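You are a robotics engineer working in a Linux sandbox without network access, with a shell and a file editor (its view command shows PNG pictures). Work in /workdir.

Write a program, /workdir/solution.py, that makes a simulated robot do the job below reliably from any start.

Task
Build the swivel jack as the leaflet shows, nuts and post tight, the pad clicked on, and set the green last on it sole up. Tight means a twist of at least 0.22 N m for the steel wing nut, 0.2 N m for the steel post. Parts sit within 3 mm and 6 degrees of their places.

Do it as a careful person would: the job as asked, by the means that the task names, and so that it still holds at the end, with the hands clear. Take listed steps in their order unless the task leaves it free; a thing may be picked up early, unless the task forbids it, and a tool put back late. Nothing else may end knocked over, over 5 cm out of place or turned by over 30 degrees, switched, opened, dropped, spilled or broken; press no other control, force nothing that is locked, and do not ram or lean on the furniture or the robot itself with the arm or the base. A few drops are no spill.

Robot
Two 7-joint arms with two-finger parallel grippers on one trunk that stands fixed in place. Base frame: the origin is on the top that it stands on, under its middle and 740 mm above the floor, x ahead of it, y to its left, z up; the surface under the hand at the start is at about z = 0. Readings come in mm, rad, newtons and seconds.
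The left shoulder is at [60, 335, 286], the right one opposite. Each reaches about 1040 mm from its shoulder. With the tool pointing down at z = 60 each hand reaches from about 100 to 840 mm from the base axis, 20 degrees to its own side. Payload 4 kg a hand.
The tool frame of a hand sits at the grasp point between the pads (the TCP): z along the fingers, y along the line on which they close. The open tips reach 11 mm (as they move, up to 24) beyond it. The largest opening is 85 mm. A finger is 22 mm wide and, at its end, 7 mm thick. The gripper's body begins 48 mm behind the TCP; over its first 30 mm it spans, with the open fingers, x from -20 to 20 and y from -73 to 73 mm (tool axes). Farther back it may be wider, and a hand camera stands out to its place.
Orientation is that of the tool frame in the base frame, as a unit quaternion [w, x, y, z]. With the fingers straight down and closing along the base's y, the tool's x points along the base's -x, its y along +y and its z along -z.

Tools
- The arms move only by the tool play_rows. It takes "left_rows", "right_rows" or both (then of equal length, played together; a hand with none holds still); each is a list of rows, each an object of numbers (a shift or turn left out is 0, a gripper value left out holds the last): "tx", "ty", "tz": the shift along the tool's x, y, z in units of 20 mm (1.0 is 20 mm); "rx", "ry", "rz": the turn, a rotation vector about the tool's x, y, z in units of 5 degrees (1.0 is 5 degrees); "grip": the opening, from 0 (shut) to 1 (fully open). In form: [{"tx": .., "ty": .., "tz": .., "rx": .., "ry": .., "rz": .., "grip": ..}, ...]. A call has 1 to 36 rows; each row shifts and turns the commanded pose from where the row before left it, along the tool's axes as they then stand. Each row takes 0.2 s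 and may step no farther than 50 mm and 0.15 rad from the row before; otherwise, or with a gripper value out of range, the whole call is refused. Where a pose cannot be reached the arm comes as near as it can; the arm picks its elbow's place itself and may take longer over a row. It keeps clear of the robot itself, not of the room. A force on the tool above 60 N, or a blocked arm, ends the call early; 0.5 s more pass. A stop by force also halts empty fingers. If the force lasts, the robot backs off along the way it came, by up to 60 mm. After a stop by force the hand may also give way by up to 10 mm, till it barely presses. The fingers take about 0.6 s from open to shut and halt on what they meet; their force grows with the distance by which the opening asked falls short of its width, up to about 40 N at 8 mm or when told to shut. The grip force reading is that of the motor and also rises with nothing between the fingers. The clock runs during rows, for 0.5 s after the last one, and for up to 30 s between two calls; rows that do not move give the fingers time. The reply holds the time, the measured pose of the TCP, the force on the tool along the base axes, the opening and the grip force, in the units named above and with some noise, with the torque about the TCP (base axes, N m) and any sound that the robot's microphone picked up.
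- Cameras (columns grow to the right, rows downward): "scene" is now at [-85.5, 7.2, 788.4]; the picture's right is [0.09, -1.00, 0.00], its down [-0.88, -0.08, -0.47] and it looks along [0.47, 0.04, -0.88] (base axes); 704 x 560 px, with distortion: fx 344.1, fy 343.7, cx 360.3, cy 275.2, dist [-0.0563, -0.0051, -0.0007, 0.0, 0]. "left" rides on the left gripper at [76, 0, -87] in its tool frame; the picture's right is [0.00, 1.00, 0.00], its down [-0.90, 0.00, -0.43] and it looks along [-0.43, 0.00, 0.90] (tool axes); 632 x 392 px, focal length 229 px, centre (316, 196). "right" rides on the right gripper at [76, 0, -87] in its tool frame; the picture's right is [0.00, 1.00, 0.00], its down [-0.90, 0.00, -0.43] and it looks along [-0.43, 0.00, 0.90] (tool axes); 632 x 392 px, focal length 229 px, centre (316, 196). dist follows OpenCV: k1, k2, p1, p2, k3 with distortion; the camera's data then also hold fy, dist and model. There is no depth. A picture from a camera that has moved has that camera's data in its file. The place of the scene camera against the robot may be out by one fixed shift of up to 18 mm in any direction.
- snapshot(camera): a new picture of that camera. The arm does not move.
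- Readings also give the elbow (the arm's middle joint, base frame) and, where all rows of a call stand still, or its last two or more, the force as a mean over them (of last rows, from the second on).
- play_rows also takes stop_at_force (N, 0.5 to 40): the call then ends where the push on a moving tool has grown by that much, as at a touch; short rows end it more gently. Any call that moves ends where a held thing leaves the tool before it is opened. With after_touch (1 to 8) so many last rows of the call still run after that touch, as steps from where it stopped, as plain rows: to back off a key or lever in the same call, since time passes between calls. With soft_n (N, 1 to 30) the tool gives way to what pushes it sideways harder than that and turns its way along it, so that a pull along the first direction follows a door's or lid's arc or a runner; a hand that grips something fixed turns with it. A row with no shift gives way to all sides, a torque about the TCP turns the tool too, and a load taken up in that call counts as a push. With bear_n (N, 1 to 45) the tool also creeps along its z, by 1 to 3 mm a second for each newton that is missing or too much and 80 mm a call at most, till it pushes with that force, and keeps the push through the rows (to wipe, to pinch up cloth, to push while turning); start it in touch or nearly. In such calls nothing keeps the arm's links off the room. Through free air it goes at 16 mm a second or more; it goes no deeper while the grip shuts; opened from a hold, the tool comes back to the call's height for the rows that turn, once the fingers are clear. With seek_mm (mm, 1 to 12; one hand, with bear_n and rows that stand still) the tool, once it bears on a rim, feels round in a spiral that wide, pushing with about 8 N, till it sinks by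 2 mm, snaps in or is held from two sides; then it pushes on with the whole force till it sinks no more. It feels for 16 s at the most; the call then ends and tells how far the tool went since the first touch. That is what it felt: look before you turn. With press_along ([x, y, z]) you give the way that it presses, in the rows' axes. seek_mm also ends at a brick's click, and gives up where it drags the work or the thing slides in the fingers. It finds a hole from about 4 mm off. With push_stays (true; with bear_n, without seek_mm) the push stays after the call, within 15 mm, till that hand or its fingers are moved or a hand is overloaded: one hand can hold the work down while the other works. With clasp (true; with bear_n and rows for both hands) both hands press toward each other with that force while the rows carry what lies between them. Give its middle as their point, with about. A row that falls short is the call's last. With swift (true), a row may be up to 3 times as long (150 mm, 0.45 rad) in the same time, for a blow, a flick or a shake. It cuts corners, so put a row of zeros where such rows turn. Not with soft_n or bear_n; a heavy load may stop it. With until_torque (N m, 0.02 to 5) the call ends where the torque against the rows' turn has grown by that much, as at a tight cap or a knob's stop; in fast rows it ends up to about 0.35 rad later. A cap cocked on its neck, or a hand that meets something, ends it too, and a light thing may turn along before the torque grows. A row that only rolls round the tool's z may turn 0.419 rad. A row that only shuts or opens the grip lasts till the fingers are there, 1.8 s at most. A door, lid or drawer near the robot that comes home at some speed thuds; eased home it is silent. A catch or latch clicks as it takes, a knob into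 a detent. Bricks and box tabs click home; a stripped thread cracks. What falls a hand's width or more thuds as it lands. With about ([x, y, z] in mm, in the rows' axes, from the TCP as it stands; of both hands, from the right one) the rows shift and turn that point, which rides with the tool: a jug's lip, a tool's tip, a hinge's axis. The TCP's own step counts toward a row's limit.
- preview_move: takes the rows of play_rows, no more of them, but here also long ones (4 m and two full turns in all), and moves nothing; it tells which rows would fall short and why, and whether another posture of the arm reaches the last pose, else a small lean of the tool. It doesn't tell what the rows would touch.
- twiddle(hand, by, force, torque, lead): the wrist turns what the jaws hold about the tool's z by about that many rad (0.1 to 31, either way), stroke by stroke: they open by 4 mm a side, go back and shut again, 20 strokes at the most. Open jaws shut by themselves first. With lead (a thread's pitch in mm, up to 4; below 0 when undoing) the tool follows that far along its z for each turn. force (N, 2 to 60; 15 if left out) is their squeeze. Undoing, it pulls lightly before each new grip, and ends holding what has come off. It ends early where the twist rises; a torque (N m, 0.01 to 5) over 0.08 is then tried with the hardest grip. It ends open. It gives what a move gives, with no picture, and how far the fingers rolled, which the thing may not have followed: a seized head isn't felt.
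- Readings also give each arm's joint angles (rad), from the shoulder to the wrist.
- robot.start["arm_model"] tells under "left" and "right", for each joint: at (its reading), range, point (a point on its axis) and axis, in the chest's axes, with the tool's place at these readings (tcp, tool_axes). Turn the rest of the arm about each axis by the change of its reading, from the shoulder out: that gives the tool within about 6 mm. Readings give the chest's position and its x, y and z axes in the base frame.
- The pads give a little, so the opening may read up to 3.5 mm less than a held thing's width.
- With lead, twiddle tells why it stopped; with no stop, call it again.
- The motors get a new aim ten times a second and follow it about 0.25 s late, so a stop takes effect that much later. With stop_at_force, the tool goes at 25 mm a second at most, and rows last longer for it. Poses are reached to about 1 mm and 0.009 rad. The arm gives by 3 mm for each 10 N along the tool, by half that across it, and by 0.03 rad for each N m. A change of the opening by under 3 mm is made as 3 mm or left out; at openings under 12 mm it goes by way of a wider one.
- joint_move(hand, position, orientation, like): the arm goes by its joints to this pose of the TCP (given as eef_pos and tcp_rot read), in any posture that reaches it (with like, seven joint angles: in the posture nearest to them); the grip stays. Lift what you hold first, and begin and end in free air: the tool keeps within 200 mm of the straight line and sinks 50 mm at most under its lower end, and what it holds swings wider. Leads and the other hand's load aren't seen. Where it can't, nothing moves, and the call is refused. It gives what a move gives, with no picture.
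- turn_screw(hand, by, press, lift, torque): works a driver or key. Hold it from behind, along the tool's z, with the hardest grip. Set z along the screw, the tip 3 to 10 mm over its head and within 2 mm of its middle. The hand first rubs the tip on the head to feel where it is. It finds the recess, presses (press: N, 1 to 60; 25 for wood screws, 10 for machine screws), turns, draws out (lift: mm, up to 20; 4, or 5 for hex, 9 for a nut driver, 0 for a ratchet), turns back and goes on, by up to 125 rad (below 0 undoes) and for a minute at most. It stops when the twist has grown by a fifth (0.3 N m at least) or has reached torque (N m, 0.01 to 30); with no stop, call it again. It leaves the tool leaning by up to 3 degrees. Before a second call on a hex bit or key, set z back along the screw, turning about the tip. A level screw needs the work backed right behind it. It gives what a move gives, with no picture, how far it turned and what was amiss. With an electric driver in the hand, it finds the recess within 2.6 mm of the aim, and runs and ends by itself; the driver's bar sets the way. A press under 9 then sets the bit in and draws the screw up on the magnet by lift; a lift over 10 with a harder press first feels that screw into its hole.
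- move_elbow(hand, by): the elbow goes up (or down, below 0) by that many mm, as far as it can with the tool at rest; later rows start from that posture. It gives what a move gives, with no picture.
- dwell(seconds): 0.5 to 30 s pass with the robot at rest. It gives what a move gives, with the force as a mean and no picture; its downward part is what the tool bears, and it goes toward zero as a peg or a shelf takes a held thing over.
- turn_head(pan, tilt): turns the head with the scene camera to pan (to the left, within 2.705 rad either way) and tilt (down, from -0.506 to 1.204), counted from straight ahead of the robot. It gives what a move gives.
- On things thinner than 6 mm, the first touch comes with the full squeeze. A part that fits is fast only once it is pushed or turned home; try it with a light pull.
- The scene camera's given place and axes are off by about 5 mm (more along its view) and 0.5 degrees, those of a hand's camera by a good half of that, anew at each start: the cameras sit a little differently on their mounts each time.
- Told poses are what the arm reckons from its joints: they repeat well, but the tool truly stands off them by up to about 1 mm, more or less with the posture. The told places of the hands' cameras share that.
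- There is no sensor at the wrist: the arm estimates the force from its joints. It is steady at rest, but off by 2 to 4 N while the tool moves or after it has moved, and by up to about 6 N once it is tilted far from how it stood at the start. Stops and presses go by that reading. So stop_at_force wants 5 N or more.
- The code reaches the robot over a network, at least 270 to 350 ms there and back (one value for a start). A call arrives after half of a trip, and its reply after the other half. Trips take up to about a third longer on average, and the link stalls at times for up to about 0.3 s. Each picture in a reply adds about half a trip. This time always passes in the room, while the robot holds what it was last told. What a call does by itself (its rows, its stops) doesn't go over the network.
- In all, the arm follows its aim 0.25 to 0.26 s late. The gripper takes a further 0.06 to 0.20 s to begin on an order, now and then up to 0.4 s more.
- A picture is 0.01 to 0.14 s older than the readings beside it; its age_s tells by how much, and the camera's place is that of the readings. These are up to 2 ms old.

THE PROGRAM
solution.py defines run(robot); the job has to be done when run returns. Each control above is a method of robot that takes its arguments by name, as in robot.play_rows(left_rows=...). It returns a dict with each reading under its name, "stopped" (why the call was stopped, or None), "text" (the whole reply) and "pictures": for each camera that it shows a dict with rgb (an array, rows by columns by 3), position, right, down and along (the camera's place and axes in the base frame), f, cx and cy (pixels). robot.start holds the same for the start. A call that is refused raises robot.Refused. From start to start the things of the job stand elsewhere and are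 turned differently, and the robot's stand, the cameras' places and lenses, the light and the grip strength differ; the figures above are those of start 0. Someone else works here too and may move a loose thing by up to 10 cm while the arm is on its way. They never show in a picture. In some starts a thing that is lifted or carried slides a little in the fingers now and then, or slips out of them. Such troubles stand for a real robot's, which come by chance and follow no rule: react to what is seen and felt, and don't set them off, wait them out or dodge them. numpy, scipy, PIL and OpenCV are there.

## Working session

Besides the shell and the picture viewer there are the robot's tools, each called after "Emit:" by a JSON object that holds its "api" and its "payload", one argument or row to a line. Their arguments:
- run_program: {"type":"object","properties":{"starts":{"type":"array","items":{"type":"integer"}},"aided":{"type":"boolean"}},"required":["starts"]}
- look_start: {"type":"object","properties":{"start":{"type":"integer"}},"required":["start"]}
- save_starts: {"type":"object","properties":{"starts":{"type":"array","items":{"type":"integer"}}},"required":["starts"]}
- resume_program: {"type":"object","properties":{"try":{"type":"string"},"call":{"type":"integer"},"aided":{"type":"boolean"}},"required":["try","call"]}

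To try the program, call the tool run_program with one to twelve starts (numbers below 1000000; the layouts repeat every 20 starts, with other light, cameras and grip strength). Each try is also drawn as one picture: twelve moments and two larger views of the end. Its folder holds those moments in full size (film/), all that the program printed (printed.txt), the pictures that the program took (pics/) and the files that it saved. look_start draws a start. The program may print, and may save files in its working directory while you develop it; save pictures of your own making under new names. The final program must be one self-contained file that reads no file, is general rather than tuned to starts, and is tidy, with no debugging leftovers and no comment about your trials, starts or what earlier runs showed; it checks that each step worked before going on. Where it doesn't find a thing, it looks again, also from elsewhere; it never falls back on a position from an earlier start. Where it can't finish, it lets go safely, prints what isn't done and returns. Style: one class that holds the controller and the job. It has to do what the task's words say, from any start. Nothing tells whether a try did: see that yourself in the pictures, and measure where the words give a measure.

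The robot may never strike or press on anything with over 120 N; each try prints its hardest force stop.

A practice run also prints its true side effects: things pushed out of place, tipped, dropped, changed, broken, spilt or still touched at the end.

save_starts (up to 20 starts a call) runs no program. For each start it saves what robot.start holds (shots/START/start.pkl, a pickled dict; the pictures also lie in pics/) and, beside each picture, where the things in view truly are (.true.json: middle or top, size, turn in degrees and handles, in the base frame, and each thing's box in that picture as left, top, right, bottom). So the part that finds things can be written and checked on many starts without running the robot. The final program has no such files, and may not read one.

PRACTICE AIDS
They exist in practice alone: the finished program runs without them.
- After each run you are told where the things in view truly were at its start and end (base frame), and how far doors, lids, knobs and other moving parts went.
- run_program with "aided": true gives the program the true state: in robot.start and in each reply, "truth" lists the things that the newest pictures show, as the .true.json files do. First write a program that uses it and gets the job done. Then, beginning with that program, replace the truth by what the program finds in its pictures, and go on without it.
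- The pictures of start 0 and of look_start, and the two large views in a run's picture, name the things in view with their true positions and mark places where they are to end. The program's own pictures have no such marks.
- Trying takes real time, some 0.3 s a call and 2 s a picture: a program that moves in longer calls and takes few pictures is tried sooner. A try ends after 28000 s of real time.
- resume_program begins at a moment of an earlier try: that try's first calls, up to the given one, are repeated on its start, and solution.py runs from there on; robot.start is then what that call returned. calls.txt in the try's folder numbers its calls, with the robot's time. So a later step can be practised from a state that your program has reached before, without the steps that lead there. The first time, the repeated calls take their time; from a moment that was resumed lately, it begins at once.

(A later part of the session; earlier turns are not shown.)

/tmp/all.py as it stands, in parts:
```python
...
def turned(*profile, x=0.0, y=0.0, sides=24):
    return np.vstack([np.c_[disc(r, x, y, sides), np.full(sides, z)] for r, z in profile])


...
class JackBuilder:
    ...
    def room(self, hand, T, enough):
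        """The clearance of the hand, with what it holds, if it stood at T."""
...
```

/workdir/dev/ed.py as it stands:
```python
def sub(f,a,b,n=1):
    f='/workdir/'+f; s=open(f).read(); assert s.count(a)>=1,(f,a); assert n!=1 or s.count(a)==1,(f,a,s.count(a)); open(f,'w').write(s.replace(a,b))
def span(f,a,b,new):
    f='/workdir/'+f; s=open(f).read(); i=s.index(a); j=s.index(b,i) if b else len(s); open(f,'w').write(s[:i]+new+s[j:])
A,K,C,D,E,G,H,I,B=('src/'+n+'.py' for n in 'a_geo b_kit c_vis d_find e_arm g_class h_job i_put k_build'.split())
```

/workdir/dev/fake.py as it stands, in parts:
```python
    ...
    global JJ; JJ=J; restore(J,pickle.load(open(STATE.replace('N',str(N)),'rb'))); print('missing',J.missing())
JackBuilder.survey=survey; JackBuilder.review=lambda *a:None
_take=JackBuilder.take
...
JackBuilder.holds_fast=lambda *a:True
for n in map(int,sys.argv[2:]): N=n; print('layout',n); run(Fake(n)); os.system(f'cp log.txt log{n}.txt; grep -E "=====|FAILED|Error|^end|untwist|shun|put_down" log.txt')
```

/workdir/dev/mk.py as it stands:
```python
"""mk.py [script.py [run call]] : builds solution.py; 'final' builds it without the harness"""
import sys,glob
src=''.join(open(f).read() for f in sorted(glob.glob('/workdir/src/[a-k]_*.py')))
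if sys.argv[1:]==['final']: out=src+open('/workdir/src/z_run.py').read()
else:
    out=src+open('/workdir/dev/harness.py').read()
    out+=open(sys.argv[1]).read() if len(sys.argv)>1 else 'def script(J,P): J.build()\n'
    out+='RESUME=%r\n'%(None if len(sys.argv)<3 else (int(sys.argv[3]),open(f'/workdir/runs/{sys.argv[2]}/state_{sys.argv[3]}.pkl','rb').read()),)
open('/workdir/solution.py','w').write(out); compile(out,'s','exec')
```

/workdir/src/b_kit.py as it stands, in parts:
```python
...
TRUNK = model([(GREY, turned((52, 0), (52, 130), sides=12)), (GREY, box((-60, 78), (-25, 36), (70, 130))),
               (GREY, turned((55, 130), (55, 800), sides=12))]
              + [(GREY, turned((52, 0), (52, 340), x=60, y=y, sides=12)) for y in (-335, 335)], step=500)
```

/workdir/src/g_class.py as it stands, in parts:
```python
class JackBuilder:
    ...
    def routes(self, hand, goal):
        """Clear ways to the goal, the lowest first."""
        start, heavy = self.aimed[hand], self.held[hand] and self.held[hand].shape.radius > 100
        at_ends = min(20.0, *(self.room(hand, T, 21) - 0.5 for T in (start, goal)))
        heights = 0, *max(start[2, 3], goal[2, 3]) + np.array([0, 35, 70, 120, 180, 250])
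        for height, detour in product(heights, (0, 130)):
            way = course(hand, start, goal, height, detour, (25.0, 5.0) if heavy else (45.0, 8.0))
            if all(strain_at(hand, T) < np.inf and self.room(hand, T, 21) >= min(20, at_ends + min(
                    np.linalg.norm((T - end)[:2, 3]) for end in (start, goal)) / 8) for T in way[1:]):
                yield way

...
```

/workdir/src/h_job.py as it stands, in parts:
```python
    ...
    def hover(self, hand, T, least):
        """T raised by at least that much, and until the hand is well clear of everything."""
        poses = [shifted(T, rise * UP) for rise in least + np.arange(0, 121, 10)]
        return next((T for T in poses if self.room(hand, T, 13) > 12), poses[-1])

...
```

```bash
cd /workdir && python3 - <<'EOF'
exec(open('/workdir/dev/ed.py').read())
sub(K,'turned((55, 130), (55, 800), sides=12)','turned((46, 130), (46, 800), sides=12)')
sub(G,'''        at_ends = min(20.0, *(self.room(hand, T, 21) - 0.5 for T in (start, goal)))
''','''        at_ends = min(self.room(hand, T, 30) for T in (start, goal))
        at_ends = min(at_ends - 1, 0.7 * at_ends)
''')
sub(H,'''        return next((T for T in poses if self.room(hand, T, 13) > 12), poses[-1])''','''        return max(poses, key=lambda T: min(12, round(self.room(hand, T, 13) / 2) * 2))''')
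EOF
echo 'def script(J,P): J.build()' > dev/s_full.py; python3 dev/mk.py dev/s_full.py; sed -i 's/^JackBuilder.survey=survey;/_loose=JackBuilder.loose\ndef loose(J,name,near=None):\n    if not any(t.name==name and not t.built for t in J.things):\n        c=[t for t in TRUTH(N) if NAMES.get(t["name"])==name]; sh=KINDS[name]; print("adding",name)\n        p=c[0]["centre"] if c else (330,-200,0); J.things.append(Record(name=name,shape=sh,T=J.settled(sh,pose(p,LYING if c and c[0]["tilt"]>80 else (0,0,0))@pose(-sh.middle)),score=.3,hand=None,built=False,views=[]))\n    return _loose(J,name,near)\nJackBuilder.loose=loose\nimport json\nexec([l for l in open("\/workdir\/dev\/dw.py") if l.startswith("NAMES")][0])\nTRUTH=lambda n:[x for f in glob.glob(f"\/workdir\/shots\/{n}\/pics\/*.true.json") for x in json.load(open(f))["things"]]\nJackBuilder.survey=survey;/; s/|^end|untwist|shun|put_down/|^end|untwist|shun|put_down|take.*False/; s/grep -E "=====|/grep -E "/' dev/fake.py; time (python3 dev/fake.py /tmp/state_N.pkl 1 2 3 4 5 7 8 11 2>&1 | cut -c1-200)
```

```text
    raise RuntimeError(f"the {name} could not be picked up")
RuntimeError: the wing nut could not be picked up
end 203 cpu 5.48696171
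    shun right [300.9 156.9 193.  127.3 127.3  -0. ] -> None 
    shun right [300.9 156.9 193.  127.3 127.3  -0. ] -> None 
    shun right [300.9 156.9 193.  127.3 127.3  -0. ] -> None 
    put_down right -> None 
IndexError: list index out of range
end 360 cpu 20.744909111
    shun right [ 301.9  157.9  193.  -127.3 -127.3   -0. ] -> None 
    shun right [ 301.9  157.9  193.  -127.3 -127.3   -0. ] -> None 
    shun right [ 301.9  157.9  193.  -127.3 -127.3   -0. ] -> None 
    put_down right -> None 
IndexError: list index out of range
end 362 cpu 37.462377326
    raise RuntimeError(f"the {name} could not be picked up")
RuntimeError: the sleeve could not be picked up
end 251 cpu 66.030332073
    shun right [ 148.3   22.    24.3   -0.  -133.     0. ] -> None 
    shun right [ 148.3   22.    24.3   -0.  -133.     0. ] -> None 
    shun left [ 148.3   22.    24.3   -0.  -133.     0. ] -> None 
    shun left [ 148.3   22.    24.3   -0.  -133.     0. ] -> None 
    shun left [ 148.3   22.    24.3   -0.  -133.     0. ] -> None 
    shun right [ 148.3   22.    24.3   -0.  -133.     0. ] -> None 
    shun left [ 148.3   22.    24.3   -0.  -133.     0. ] -> None 
    raise RuntimeError(f"the {name} could not be picked up")
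RuntimeError: the wing nut could not be picked up
end 195 cpu 74.830962346
    shun right [ 300.4  158.3  193.  -127.2 -127.4   -0. ] -> None 
    shun right [ 300.4  158.3  193.  -127.2 -127.4   -0. ] -> None 
    shun right [ 300.4  158.3  193.  -127.2 -127.4   -0. ] -> None 
    put_down right -> None 
IndexError: list index out of range
end 378 cpu 92.358942755
    shun right [ 251.   157.   193.  -127.3 -127.3   -0. ] -> None 
    shun right [ 251.   157.   193.  -127.3 -127.3   -0. ] -> None 
    shun right [ 251.   157.   193.  -127.3 -127.3   -0. ] -> None 
    put_down right -> None 
IndexError: list index out of range
end 355 cpu 110.859936317
    put_down left -> None 
IndexError: list index out of range
end 358 cpu 128.083306534
layout 1
missing ['saddle', 'pad']
kdir/solution.py", line 1475, in fit_part
    thing, plan = self.fetch(name, place, near)
                  ~~~~~~~~~~^^^^^^^^^^^^^^^^^^^
  File "/workdir/solution.py", line 1469, in fetch
    raise RuntimeError(f"the {name} could not be picked up")
RuntimeError: the wing nut could not be picked up

layout 2
missing ['brass pin', 'sleeve']
adding brass pin
adding sleeve
t(self.grips(thing, place), HANDS):
                                        ~~~~~~~^^^^^^^^^^^^^^^^^^^^^^^^^^^^^^^^^
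  File "/workdir/solution.py", line 1102, in grips
    shape, seat = thing.shape, place.seats()[0]
                               ~~~~~~~~~~~~~^^^
IndexError: list index out of range

layout 3
missing ['saddle']
adding index pin
adding saddle
t(self.grips(thing, place), HANDS):
                                        ~~~~~~~^^^^^^^^^^^^^^^^^^^^^^^^^^^^^^^^^
  File "/workdir/solution.py", line 1102, in grips
    shape, seat = thing.shape, place.seats()[0]
                               ~~~~~~~~~~~~~^^^
IndexError: list index out of range

layout 4
missing ['sleeve']
adding sleeve
adding sleeve
adding sleeve
adding sleeve
adding sleeve
adding sleeve
adding sleeve
adding sleeve
orkdir/solution.py", line 1475, in fit_part
    thing, plan = self.fetch(name, place, near)
                  ~~~~~~~~~~^^^^^^^^^^^^^^^^^^^
  File "/workdir/solution.py", line 1469, in fetch
    raise RuntimeError(f"the {name} could not be picked up")
RuntimeError: the sleeve could not be picked up

layout 5
missing []
adding wing nut
kdir/solution.py", line 1475, in fit_part
    thing, plan = self.fetch(name, place, near)
                  ~~~~~~~~~~^^^^^^^^^^^^^^^^^^^
  File "/workdir/solution.py", line 1469, in fetch
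    raise RuntimeError(f"the {name} could not be picked up")
RuntimeError: the wing nut could not be picked up

layout 7
missing []
t(self.grips(thing, place), HANDS):
                                        ~~~~~~~^^^^^^^^^^^^^^^^^^^^^^^^^^^^^^^^^
  File "/workdir/solution.py", line 1102, in grips
    shape, seat = thing.shape, place.seats()[0]
                               ~~~~~~~~~~~~~^^^
IndexError: list index out of range

layout 8
missing ['sleeve']
adding sleeve
t(self.grips(thing, place), HANDS):
                                        ~~~~~~~^^^^^^^^^^^^^^^^^^^^^^^^^^^^^^^^^
  File "/workdir/solution.py", line 1102, in grips
    shape, seat = thing.shape, place.seats()[0]
                               ~~~~~~~~~~~~~^^^
IndexError: list index out of range

layout 11
missing ['sleeve']
adding sleeve
t(self.grips(thing, place), HANDS):
                                        ~~~~~~~^^^^^^^^^^^^^^^^^^^^^^^^^^^^^^^^^
  File "/workdir/solution.py", line 1102, in grips
    shape, seat = thing.shape, place.seats()[0]
                               ~~~~~~~~~~~~~^^^
IndexError: list index out of range

real	2m10.199s
user	2m7.184s
sys	0m1.058s
```

```bash
cd /workdir && grep -E "approach|take|=====" /tmp/fk/log1.txt | tail -32 | cut -c1-210; echo; grep -E "approach|take|=====" /tmp/fk/log5.txt | tail -32 | cut -c1-210; tail -32 /tmp/fk/log2.txt | head -12 | cut -c1-200; grep -E "hand_over|approach <last|aim right" /tmp/fk/log11.txt | tail -4 | cut -c1-200
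```

```text
    approach <wing nut [ 282.9 -157.4   20.2   88.2   20.9   20.9] s0.40> . -> None 
    approach <wing nut [ 282.9 -157.4   20.2   88.2   20.9   20.9] s0.40> . -> None 
    approach <wing nut [ 282.9 -157.4   20.2   88.2   20.9   20.9] s0.40> . -> <plan right c1.0 at[ 290.7 -173.1   34.8] lean90 slant0 open56> 
    take <wing nut [ 282.9 -157.4   20.2   88.2   20.9   20.9] s0.40> <plan right c1.0 at[ 290.7 -173.1   34.8] lean90 slant0 open56> -> True 
    approach <wing nut [350.9  42.9  20.7  87.8  23.5  23.5] s0.40> . -> None 
    approach <wing nut [350.9  42.9  20.7  87.8  23.5  23.5] s0.40> . -> None 
    approach <wing nut [350.9  42.9  20.7  87.8  23.5  23.5] s0.40> . -> <plan right c0.8 at[359.7  27.7  35.3] lean90 slant0 open56> 
    take <wing nut [350.9  42.9  20.7  87.8  23.5  23.5] s0.40> <plan right c0.8 at[359.7  27.7  35.3] lean90 slant0 open56> -> True 
    approach <wing nut [350.8  42.9  20.7  87.8  23.5  23.5] s0.40> . -> None 
    approach <wing nut [350.8  42.9  20.7  87.8  23.5  23.5] s0.40> . -> None 
    approach <wing nut [350.8  42.9  20.7  87.8  23.5  23.5] s0.40> . -> <plan right c0.8 at[359.6  27.7  35.3] lean90 slant0 open56> 
    take <wing nut [350.8  42.9  20.7  87.8  23.5  23.5] s0.40> <plan right c0.8 at[359.6  27.7  35.3] lean90 slant0 open56> -> True 
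    approach <wing nut [350.8  42.9  20.7  87.8  23.5  23.5] s0.40> . -> None 
    approach <wing nut [350.8  42.9  20.7  87.8  23.5  23.5] s0.40> . -> None 
    approach <wing nut [350.8  42.9  20.7  87.8  23.5  23.5] s0.40> . -> <plan right c0.8 at[359.6  27.7  35.3] lean90 slant0 open56> 
    take <wing nut [350.8  42.9  20.7  87.8  23.5  23.5] s0.40> <plan right c0.8 at[359.6  27.7  35.3] lean90 slant0 open56> -> True 
    approach <wing nut [350.9  42.9  20.7  87.8  23.5  23.5] s0.40> . -> None 
    approach <wing nut [350.9  42.9  20.7  87.8  23.5  23.5] s0.40> . -> None 
    approach <wing nut [350.9  42.9  20.7  87.8  23.5  23.5] s0.40> . -> <plan right c0.8 at[359.7  27.7  35.3] lean90 slant0 open56> 
    take <wing nut [350.9  42.9  20.7  87.8  23.5  23.5] s0.40> <plan right c0.8 at[359.7  27.7  35.3] lean90 slant0 open56> -> True 
    approach <wing nut [350.8  42.9  20.7  87.8  23.5  23.5] s0.40> . -> None 
    approach <wing nut [350.8  42.9  20.7  87.8  23.5  23.5] s0.40> . -> None 
    approach <wing nut [350.8  42.9  20.7  87.8  23.5  23.5] s0.40> . -> <plan right c0.8 at[359.6  27.7  35.3] lean90 slant0 open56> 
    take <wing nut [350.8  42.9  20.7  87.8  23.5  23.5] s0.40> <plan right c0.8 at[359.6  27.7  35.3] lean90 slant0 open56> -> True 
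    approach <wing nut [350.9  42.9  20.7  87.8  23.5  23.5] s0.40> . -> None 
    approach <wing nut [350.9  42.9  20.7  87.8  23.5  23.5] s0.40> . -> None 
    approach <wing nut [350.9  42.9  20.7  87.8  23.5  23.5] s0.40> . -> <plan right c0.8 at[359.7  27.7  35.3] lean90 slant0 open56> 
    take <wing nut [350.9  42.9  20.7  87.8  23.5  23.5] s0.40> <plan right c0.8 at[359.7  27.7  35.3] lean90 slant0 open56> -> True 
    approach <wing nut [350.8  42.9  20.7  87.8  23.5  23.5] s0.40> . -> None 
    approach <wing nut [350.8  42.9  20.7  87.8  23.5  23.5] s0.40> . -> None 
    approach <wing nut [350.8  42.9  20.7  87.8  23.5  23.5] s0.40> . -> <plan right c0.8 at[359.6  27.7  35.3] lean90 slant0 open56> 
    take <wing nut [350.8  42.9  20.7  87.8  23.5  23.5] s0.40> <plan right c0.8 at[359.6  27.7  35.3] lean90 slant0 open56> -> True 

===== fit_part wing nut done at call 99 t 143.65000000000003
    approach <wing nut [131.5  11.5   8.3   2.5 126.1 126.1] s0.38> . -> None 
    approach <wing nut [131.5  11.5   8.3   2.5 126.1 126.1] s0.38> . -> None 
    approach <wing nut [131.5  11.5   8.3   2.5 126.1 126.1] s0.38> . -> None 
    approach <wing nut [121.7  22.   19.    0.   90.    0. ] s0.30> . -> None 
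    approach <wing nut [121.7  22.   19.    0.   90.    0. ] s0.30> . -> None 
    approach <wing nut [121.7  22.   19.    0.   90.    0. ] s0.30> . -> <plan left c1.1 at[139.2  22.   33.6] lean90 slant0 open56> 
    take <wing nut [121.7  22.   19.    0.   90.    0. ] s0.30> <plan left c1.1 at[139.2  22.   33.6] lean90 slant0 open56> -> True 
    approach <wing nut [350.7 -25.2  20.7  29.6 110.4 110.4] s0.30> . -> None 
    approach <wing nut [350.7 -25.2  20.7  29.6 110.4 110.4] s0.30> . -> None 
    approach <wing nut [350.7 -25.2  20.7  29.6 110.4 110.4] s0.30> . -> <plan left c0.8 at[359.4 -10.1  35.3] lean90 slant0 open56> 
    take <wing nut [350.7 -25.2  20.7  29.6 110.4 110.4] s0.30> <plan left c0.8 at[359.4 -10.1  35.3] lean90 slant0 open56> -> True 
    approach <wing nut [350.7 -25.2  20.8  29.6 110.4 110.4] s0.30> . -> None 
    approach <wing nut [350.7 -25.2  20.8  29.6 110.4 110.4] s0.30> . -> None 
    approach <wing nut [350.7 -25.2  20.8  29.6 110.4 110.4] s0.30> . -> <plan left c0.8 at[359.4 -10.1  35.4] lean90 slant0 open56> 
    take <wing nut [350.7 -25.2  20.8  29.6 110.4 110.4] s0.30> <plan left c0.8 at[359.4 -10.1  35.4] lean90 slant0 open56> -> True 
    approach <wing nut [350.7 -25.1  20.8  29.6 110.4 110.4] s0.30> . -> None 
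    approach <wing nut [350.7 -25.1  20.8  29.6 110.4 110.4] s0.30> . -> None 
    approach <wing nut [350.7 -25.1  20.8  29.6 110.4 110.4] s0.30> . -> <plan left c0.8 at[359.5 -10.   35.4] lean90 slant0 open56> 
    take <wing nut [350.7 -25.1  20.8  29.6 110.4 110.4] s0.30> <plan left c0.8 at[359.5 -10.   35.4] lean90 slant0 open56> -> True 
    approach <wing nut [350.7 -25.2  20.8  29.6 110.4 110.4] s0.30> . -> None 
    approach <wing nut [350.7 -25.2  20.8  29.6 110.4 110.4] s0.30> . -> None 
    approach <wing nut [350.7 -25.2  20.8  29.6 110.4 110.4] s0.30> . -> <plan left c0.8 at[359.5 -10.   35.4] lean90 slant0 open56> 
    take <wing nut [350.7 -25.2  20.8  29.6 110.4 110.4] s0.30> <plan left c0.8 at[359.5 -10.   35.4] lean90 slant0 open56> -> True 
    approach <wing nut [350.6 -25.2  20.8  29.6 110.4 110.4] s0.30> . -> None 
    approach <wing nut [350.6 -25.2  20.8  29.6 110.4 110.4] s0.30> . -> None 
    approach <wing nut [350.6 -25.2  20.8  29.6 110.4 110.4] s0.30> . -> <plan left c0.8 at[359.4 -10.   35.4] lean90 slant0 open56> 
    take <wing nut [350.6 -25.2  20.8  29.6 110.4 110.4] s0.30> <plan left c0.8 at[359.4 -10.   35.4] lean90 slant0 open56> -> True 
    approach <wing nut [350.6 -25.2  20.8  29.6 110.4 110.4] s0.30> . -> None 
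    approach <wing nut [350.6 -25.2  20.8  29.6 110.4 110.4] s0.30> . -> None 
    approach <wing nut [350.6 -25.2  20.8  29.6 110.4 110.4] s0.30> . -> <plan left c0.8 at[359.4 -10.   35.4] lean90 slant0 open56> 
    take <wing nut [350.6 -25.2  20.8  29.6 110.4 110.4] s0.30> <plan left c0.8 at[359.4 -10.   35.4] lean90 slant0 open56> -> True 
    approach <last [ 375.   257.4   40.    -0.  -127.3 -127.3] s0.23> . -> None 
Traceback (most recent call last):
  File "/workdir/solution.py", line 1621, in run
    script(J,P)
    ~~~~~~^^^^^
  File "/workdir/solution.py", line 1626, in script
    def script(J,P): J.build()
                     ~~~~~~~^^
  File "/workdir/solution.py", line 1553, in build
    self.set_last(self.place_on(pin, 0, 0, 86, 30, pose((-LAST_HOLE, 0, LAST_HEIGHT), (180, 0, 0)), keyed=360))
    ~~~~~~~~~~~~~^^^^^^^^^^^^^^^^^^^^^^^^^^^^^^^^^^^^^^^^^^^^^^^^^^^^^^^^^^^^^^^^^^^^^^^^^^^^^^^^^^^^^^^^^^^^^^
  File "/workdir/solution.py", line 1601, in f
    aim right . [251.3 142.8 156.    0.    0.    0. ] -> [ 251.3  142.8  181.  -155.9   90.     0. ] 
```

```bash
cd /workdir && wc -l src/*.py && cat src/a_geo.py src/b_kit.py
```

```text
  178 src/a_geo.py
  116 src/b_kit.py
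  148 src/c_vis.py
   87 src/d_find.py
  160 src/e_arm.py
  307 src/g_class.py
  225 src/h_job.py
  259 src/i_put.py
   73 src/k_build.py
 1553 total
"""Builds the swivel jack of the leaflet and sets the green last on it, sole up.

Every part has a small solid model. The hand cameras find the parts by colour and measure them by
fitting the models' edges; grips are chosen by checking reach and clearance at both ends of a carry.
Lengths are in mm, angles in degrees, and poses are 4x4 matrices in the robot's base frame.
"""
import os
from functools import lru_cache
from itertools import islice, product
from types import SimpleNamespace as Record

os.environ.setdefault("OPENBLAS_NUM_THREADS", "1")

import cv2
import numpy as np
from scipy.spatial import ConvexHull
from scipy.spatial.transform import Rotation

UP = np.array([0.0, 0.0, 1.0])
HANDS = ("left", "right")


# ---------------------------------------------------------------- poses

def unit(v):
    return v / np.maximum(np.linalg.norm(v, axis=-1, keepdims=True), 1e-9)


def pose(at=(0, 0, 0), turn=(0, 0, 0)):
    """A pose from a place and a rotation vector or a rotation matrix."""
    out = np.eye(4)
    out[:3, 3] = at
    out[:3, :3] = turn if np.ndim(turn) == 2 else cv2.Rodrigues(np.radians(np.array(turn, float)))[0]
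    return out


def spin(angle):
    return pose(turn=(0, 0, angle))


def inverse(T):
    return pose(-T[:3, :3].T @ T[:3, 3], T[:3, :3].T)


def apply(T, points):
    return np.asarray(points, float) @ T[:3, :3].T + T[:3, 3]


def shifted(T, by):
    return pose(T[:3, 3] + by, T[:3, :3])


def twisted(T, shift, turn, centre):
    """T turned about a point and then shifted."""
    return pose(centre + shift, turn) @ shifted(T, -centre)


def turn_between(A, B):
    """The rotation vector, in A's axes, that leads from A to B."""
    return np.degrees(Rotation.from_matrix(A[:3, :3].T @ B[:3, :3]).as_rotvec())


def gap(A, B):
    return np.linalg.norm(A[:3, 3] - B[:3, 3]), np.linalg.norm(turn_between(A, B))


def tip_over(a, b):
    """The shortest rotation vector that takes direction a to direction b."""
    axis = np.cross(a, b)
    return unit(axis) * np.degrees(np.arctan2(np.linalg.norm(axis), np.dot(a, b)))


def tilt_of(T):
    return np.degrees(np.arccos(np.clip(T[2, 2], -1, 1)))


def slant_of(T):
    """How far the tool is from pointing straight down."""
    return 180 - tilt_of(T)


def heading(v):
    return np.degrees(np.arctan2(v[1], v[0]))


def pointing_down(yaw, lean=0.0):
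    """The tool upright, then leaned about the line on which the fingers close."""
    return spin(yaw) @ pose(turn=(0, 180 - lean, 0))


# ---------------------------------------------------------------- solid models

def disc(r, x=0.0, y=0.0, sides=24):
    a = np.arange(sides) * 2 * np.pi / sides
    r = r / np.cos(np.pi / sides) ** 0.7
    return np.c_[x + r * np.cos(a), y + r * np.sin(a)]


def prism(outlines, low, high):
    outline = np.vstack(outlines)
    return np.vstack([np.c_[outline, np.full(len(outline), z)] for z in (low, high)])


def turned(*profile, x=0.0, y=0.0, sides=24):
    return np.vstack([np.c_[disc(r, x, y, sides), np.full(sides, z)] for r, z in profile])


def box(xs, ys, zs):
    return np.array(list(product(xs, ys, zs)), float)


def slab(length, width, height, corner):
    return prism([disc(corner, i * (length / 2 - corner), j * (width / 2 - corner), 12)
                  for i in (-1, 1) for j in (-1, 1)], 0, height)


def solid(colour, points):
    hull = ConvexHull(points)
    return Record(colour=colour, hull=hull, corners=hull.points[hull.vertices],
                  planes=np.unique(hull.equations.round(4), axis=0))


def distance_to(piece, points):
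    """How far the points lie outside a convex piece at the least; below zero inside it."""
    return (points @ piece.planes[:, :3].T + piece.planes[:, 3]).max(-1)


def edge_samples(a, b, first, second, sharp, step):
    count = max(1, round(np.linalg.norm(b - a) / step))
    return [[*(a + (b - a) * (t + 0.5) / count), *(b - a) / count, *first, *second, sharp] for t in range(count)]


def model(pieces, holes=(), marks=(), step=2.0):
    """A shape of convex pieces (colour, points), holes (x, y, radius, low, high) and printed outlines."""
    solids, rows = [solid(*piece) for piece in pieces], []
    for piece in solids:
        hull, mine = piece.hull, []
        for i, around in enumerate(hull.neighbors):
            for k, j in enumerate(around):
                first, second = hull.equations[[i, j], :3]
                if i < j and first @ second < 0.9999:
                    ends = hull.points[np.delete(hull.simplices[i], k)]
                    mine += edge_samples(*ends, first, second, first @ second < 0.6, step)
        mine = np.array(mine)
        for other in solids:
            if other is not piece:
                mine = mine[distance_to(other, mine[:, :3]) > 0.05]
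        rows += list(mine)
    lines = [(disc(r, x, y, 16), z, side) for x, y, r, low, high in holes
             for z, side in ((low, -UP), (high, UP)) if z is not None]
    for outline, z, side in lines + [(outline, z, UP) for outline, z in marks]:
        outline = np.c_[outline, np.full(len(outline), z)]
        for a, b in zip(outline, np.roll(outline, 1, 0)):
            rows += edge_samples(a, b, side, side, True, step)
    rows, corners = np.array(rows, float), np.vstack([piece.corners for piece in solids])
    middle = (corners.min(0) + corners.max(0)) / 2
    return Record(solids=solids, holes=holes, points=rows[:, :3], tangents=rows[:, 3:6], first=rows[:, 6:9],
                  second=rows[:, 9:12], sharp=rows[:, 12] > 0, corners=corners, middle=middle,
                  radius=np.linalg.norm(corners - middle, axis=1).max(), skin=np.vstack([corners, rows[:, :3]]))


def clearance(shape, T, others, enough=10.0):
    """The least gap between a shape and the bench or the other (shape, pose) pairs, up to `enough`."""
    points, back = apply(T, shape.skin), inverse(T)
    low, high = points.min(0), points.max(0)
    least = min(enough, low[2])
    for other, place in others:
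        corners = apply(place, other.corners)
        start, end = corners.min(0) - enough, corners.max(0) + enough
        if (start < high).all() and (end > low).all():
            close = apply(inverse(place), points[((points > start) & (points < end)).all(1)])
            corners = apply(back, corners[((corners > low - enough) & (corners < high + enough)).all(1)])
            for pieces, inside in ((other.solids, close), (shape.solids, corners)):
                if len(inside):
                    least = min(least, *(distance_to(piece, inside).min() for piece in pieces))
    return least


# ---------------------------------------------------------------- the kit

WOOD, GREY, TEAL, GREEN, GOLD, RED = range(6)
UPRIGHT, LYING, UPSIDE_DOWN = (0, 0, 0), (0, 90, 0), (0, 180, 0)
SPINDLE, STUD, INDEX, ROD = -70, 53, 18, 70


def across(low, high, width, x=0, yaw=None, depth=None):
    """A hold on an upright line of a part: from any side, or with the jaws closing along y turned by yaw."""
    return Record(frame=pose((x, 0, (low + high) / 2), (0, 0, yaw or 0)), length=high - low, width=width,
                  step=15 if yaw is None else 180, depth=depth or min(15, (high - low) / 2 + 6))


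def end_to_end(radius, height):
    """A hold on both ends of a round part that lies with its x downward."""
    return Record(frame=pose((0, 0, height / 2), (0, -90, 0)), length=1.4 * radius, width=height, step=180, depth=radius)


def kind(shape, holds=(), rests=(UPRIGHT,), period=0, reversible=False, floor_gap=1.0, least=0.16):
    """A sort of part, with the ways in which it can be held and in which it rests on a flat floor.

    The part looks the same again after `period` degrees about its z; 0 means that it is round.
    A reversible part is the same either way up. `least` is the likeness at which it counts as seen.
    """
    shape.holds, shape.rests, shape.period, shape.reversible = holds, rests, period, reversible
    shape.colour, shape.floor_gap, shape.least = shape.solids[0].colour, floor_gap, least
    return shape


def tube(colour, outer, inner, height):
    shape = model([(colour, turned((outer, 0), (outer, height)))], [(0, 0, inner, 0, height)])
    long = height > 2 * outer
    return kind(shape, [across(0, height, 2 * outer)] + long * [end_to_end(outer, height)],
                (UPRIGHT,) + long * (LYING,), reversible=True)


def last_shape():
    """The last on its sole with the toe along x: level slices of the heel, upright ones of the forefoot."""
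    def heel(z, back, front, wide, fullness):
        around = disc(1, sides=28)
        x, y = (np.sign(around) * np.abs(around) ** (2 / fullness)).T
        return np.c_[(back + front) / 2 + (front - back) / 2 * x, wide * y, np.full(28, z)]

    def forefoot(x, wide, low, high):
        side = (0.86, 0), (0.97, 0.1), (1, 0.3), (0.92, 0.55), (0.72, 0.8), (0.35, 0.97)
        return [(x, sign * wide * y, low + (high - low) * z) for y, z in side for sign in (-1, 1)]

    rear = [heel(*row) for row in ((0, -106, 0, 27.5, 3), (12, -112, -4, 29.5, 2.8), (38, -111, 5, 28, 2.5),
                                   (65, -105, 3, 25, 2.2), (90, -100, -7.5, 22.3, 2))]
    neck = [heel(z, -101, -7.5, 22.3, 2) for z in (85, LAST_HEIGHT)]
    front = [forefoot(*row) for row in (
        (-50, 28, 0, 65), (-20, 32, 0, 72), (0, 35, 0, 71), (16, 36.5, 0, 57), (32, 39.5, 0, 46), (48, 40, 0, 42),
        (64, 39, 0, 38), (80, 34.5, 1, 34), (95, 25.5, 5, 30.5), (105, 17.5, 5, 27), (111.5, 4, 7, 19))]
    pieces = rear, neck, front[:3], front[2:5], front[4:]
    return model([(GREEN, np.vstack(piece)) for piece in pieces], [(LAST_HOLE, 0, 5.5, None, LAST_HEIGHT)], step=3)


LAST_HOLE, LAST_HEIGHT, WAIST = -65.5, 109, 57
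WING = [(7, 2.4), (11.3, 2.4), (18, 10.4), (19, 17.5), (16.4, 20.7), (11.5, 20.5), (7, 11.7)]
ON_HUB, ON_WINGS = (90, 0, 0), ((89.1, -14.9, 14.9), (89.1, 14.9, -14.9))
BED = kind(model(
    [(GREY, slab(250, 140, 10, 2))]
    + [(GREY, turned((4, 10), (4, 35), (3.2, 36), x=SPINDLE, y=y)) for y in (-STUD, STUD)]
    + [(GREY, turned((3, 10), (3, 21), (2, 22), x=INDEX, y=y)) for y in (-38, 38)],
    marks=[([(45, -65), (116, -65), (116, -50.5), (45, -50.5)], 10)], step=3), period=360)
KINDS = {
    "last": kind(last_shape(), [across(86, 109, 45.5, -48, 0)], period=360, least=0.08),
    "swivel arm": kind(model(
        [(TEAL, prism([disc(20), disc(15, 140)], 0, 14)), (GREY, turned((5, 14), (5, 100), (3.5, 102), x=140))],
        [(0, 0, 8.4, 0, 14), (88, 0, 4.2, 0, 14)]), [across(0, 14, 35.5, 64, 0)], period=360),
    "spindle foot": kind(model(
        [(TEAL, prism([disc(15, 0, -STUD), box((-26, 26), (-11, 11), (0,))[:, :2], disc(15, 0, STUD)], 0, 10)),
         (TEAL, turned((20, 10), (20, 18))), (GREY, turned((8, 18), (8, 46.5), (6.5, 48))),
         (GREY, turned((4, 48), (4, 56), (3.2, 57)))],
        [(0, y, 4.5, 0, 10) for y in (-STUD, STUD)]), [across(0, 10, 52, 0, 90)], period=180),
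    "saddle": kind(model(
        [(TEAL, turned((12.5, 0), (12.5, 12))), (TEAL, turned((18, 12), (18, 16))),
         (TEAL, turned((5.75, 16), (5.75, 22)))], [(0, 0, 5.5, 0, None)]), [across(11, 17, 36)]),
    "pad": kind(model([(RED, turned((18, 0), (18, 12)))], [(0, 0, 5.5, 0, None)]), [across(0, 12, 36)]),
    "index pin": kind(model(
        [(RED, turned((6.75, 38), (9, 44), (9, 50), (7, 52))), (RED, turned((8, 30), (8, 33), (6.75, 38))),
         (GREY, turned((3, 0), (4, 1.5), (4, 30)))]),
        [across(42, 52, 18), end_to_end(6, 52)], (LYING, UPRIGHT), least=0.1),
    "bearing ring": tube(GOLD, 20, 8.4, 8),
    "spacer": tube(GOLD, 12.5, 5.5, 10),
    "brass pin": kind(model([(GOLD, turned((4.2, 0), (5, 1), (5, 41), (4.2, 42)))]),
                      [across(22, 42, 10), end_to_end(5, 42)], (UPRIGHT, LYING), reversible=True),
    "index block": kind(model(
        [(GREY, slab(24, 100, 26, 3))],
        [(0, y, 3.2 if abs(y) > 20 else 4.25, 0, 26) for y in (-38, -19, 0, 19, 38)]),
        [across(2, 26, 24, 0, 90)], period=180, reversible=True),
    "collar": tube(GREY, 16, 8.5, 8),
    "sleeve": tube(GREY, 11, 5.5, 58),
    "post": kind(model([(GREY, turned((12.7, 0), (12.7, 28)))], [(0, 0, 5.25, None, 28), (0, 0, 3.8, 0, None)]),
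                 [across(6, 28, 25.4), end_to_end(12.7, 28)], (UPRIGHT, LYING)),
    "wing nut": kind(model(
        [(GREY, turned((8.2, 0), (8.2, 9.8)))]
        + [(GREY, [(sign * x, y, z) for x, z in WING for y in (-1.8, 1.8)]) for sign in (-1, 1)],
        [(0, 0, 4.1, 0, 9.8)], step=1.5),
        [across(14, 21, 38, 0, 90, depth=4.5)], (*ON_WINGS, ON_HUB, UPRIGHT), period=180, floor_gap=0.0, least=0.2),
    "washer": tube(GREY, 11, 4.3, 4),
}
PAIRS = ("spacer", "wing nut", "washer")

# What surrounds the bed, in the bed's own frame. Parts can rest on the first three.
BOARD = model([(WOOD, box((-419, 419), (-82.5, 226), (-12, 0)))], step=50)
RACK = model([(WOOD, box((-380, -364), (-46, 45), (0, 8)))], step=50)
HOLDER = model([(WOOD, box((168, 268), (169, 205), (0, 18)))], step=50)
LEAFLET = model([(GREY, [(x, y + back, z) for x in (-225, 228) for y, z in ((234, -12), (379, 240))
                         for back in (0, 60)]), (GREY, box((-900, 900), (420, 500), (-12, 900)))], step=500)
FLANNEL = model([(RED, box((434, 700), (-100, 110), (-12, 28)))], step=500)
TRUNK = model([(GREY, turned((52, 0), (52, 130), sides=12)), (GREY, box((-60, 78), (-25, 36), (70, 130))),
               (GREY, turned((46, 130), (46, 800), sides=12))]
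              + [(GREY, turned((52, 0), (52, 340), x=60, y=y, sides=12)) for y in (-335, 335)], step=500)
```

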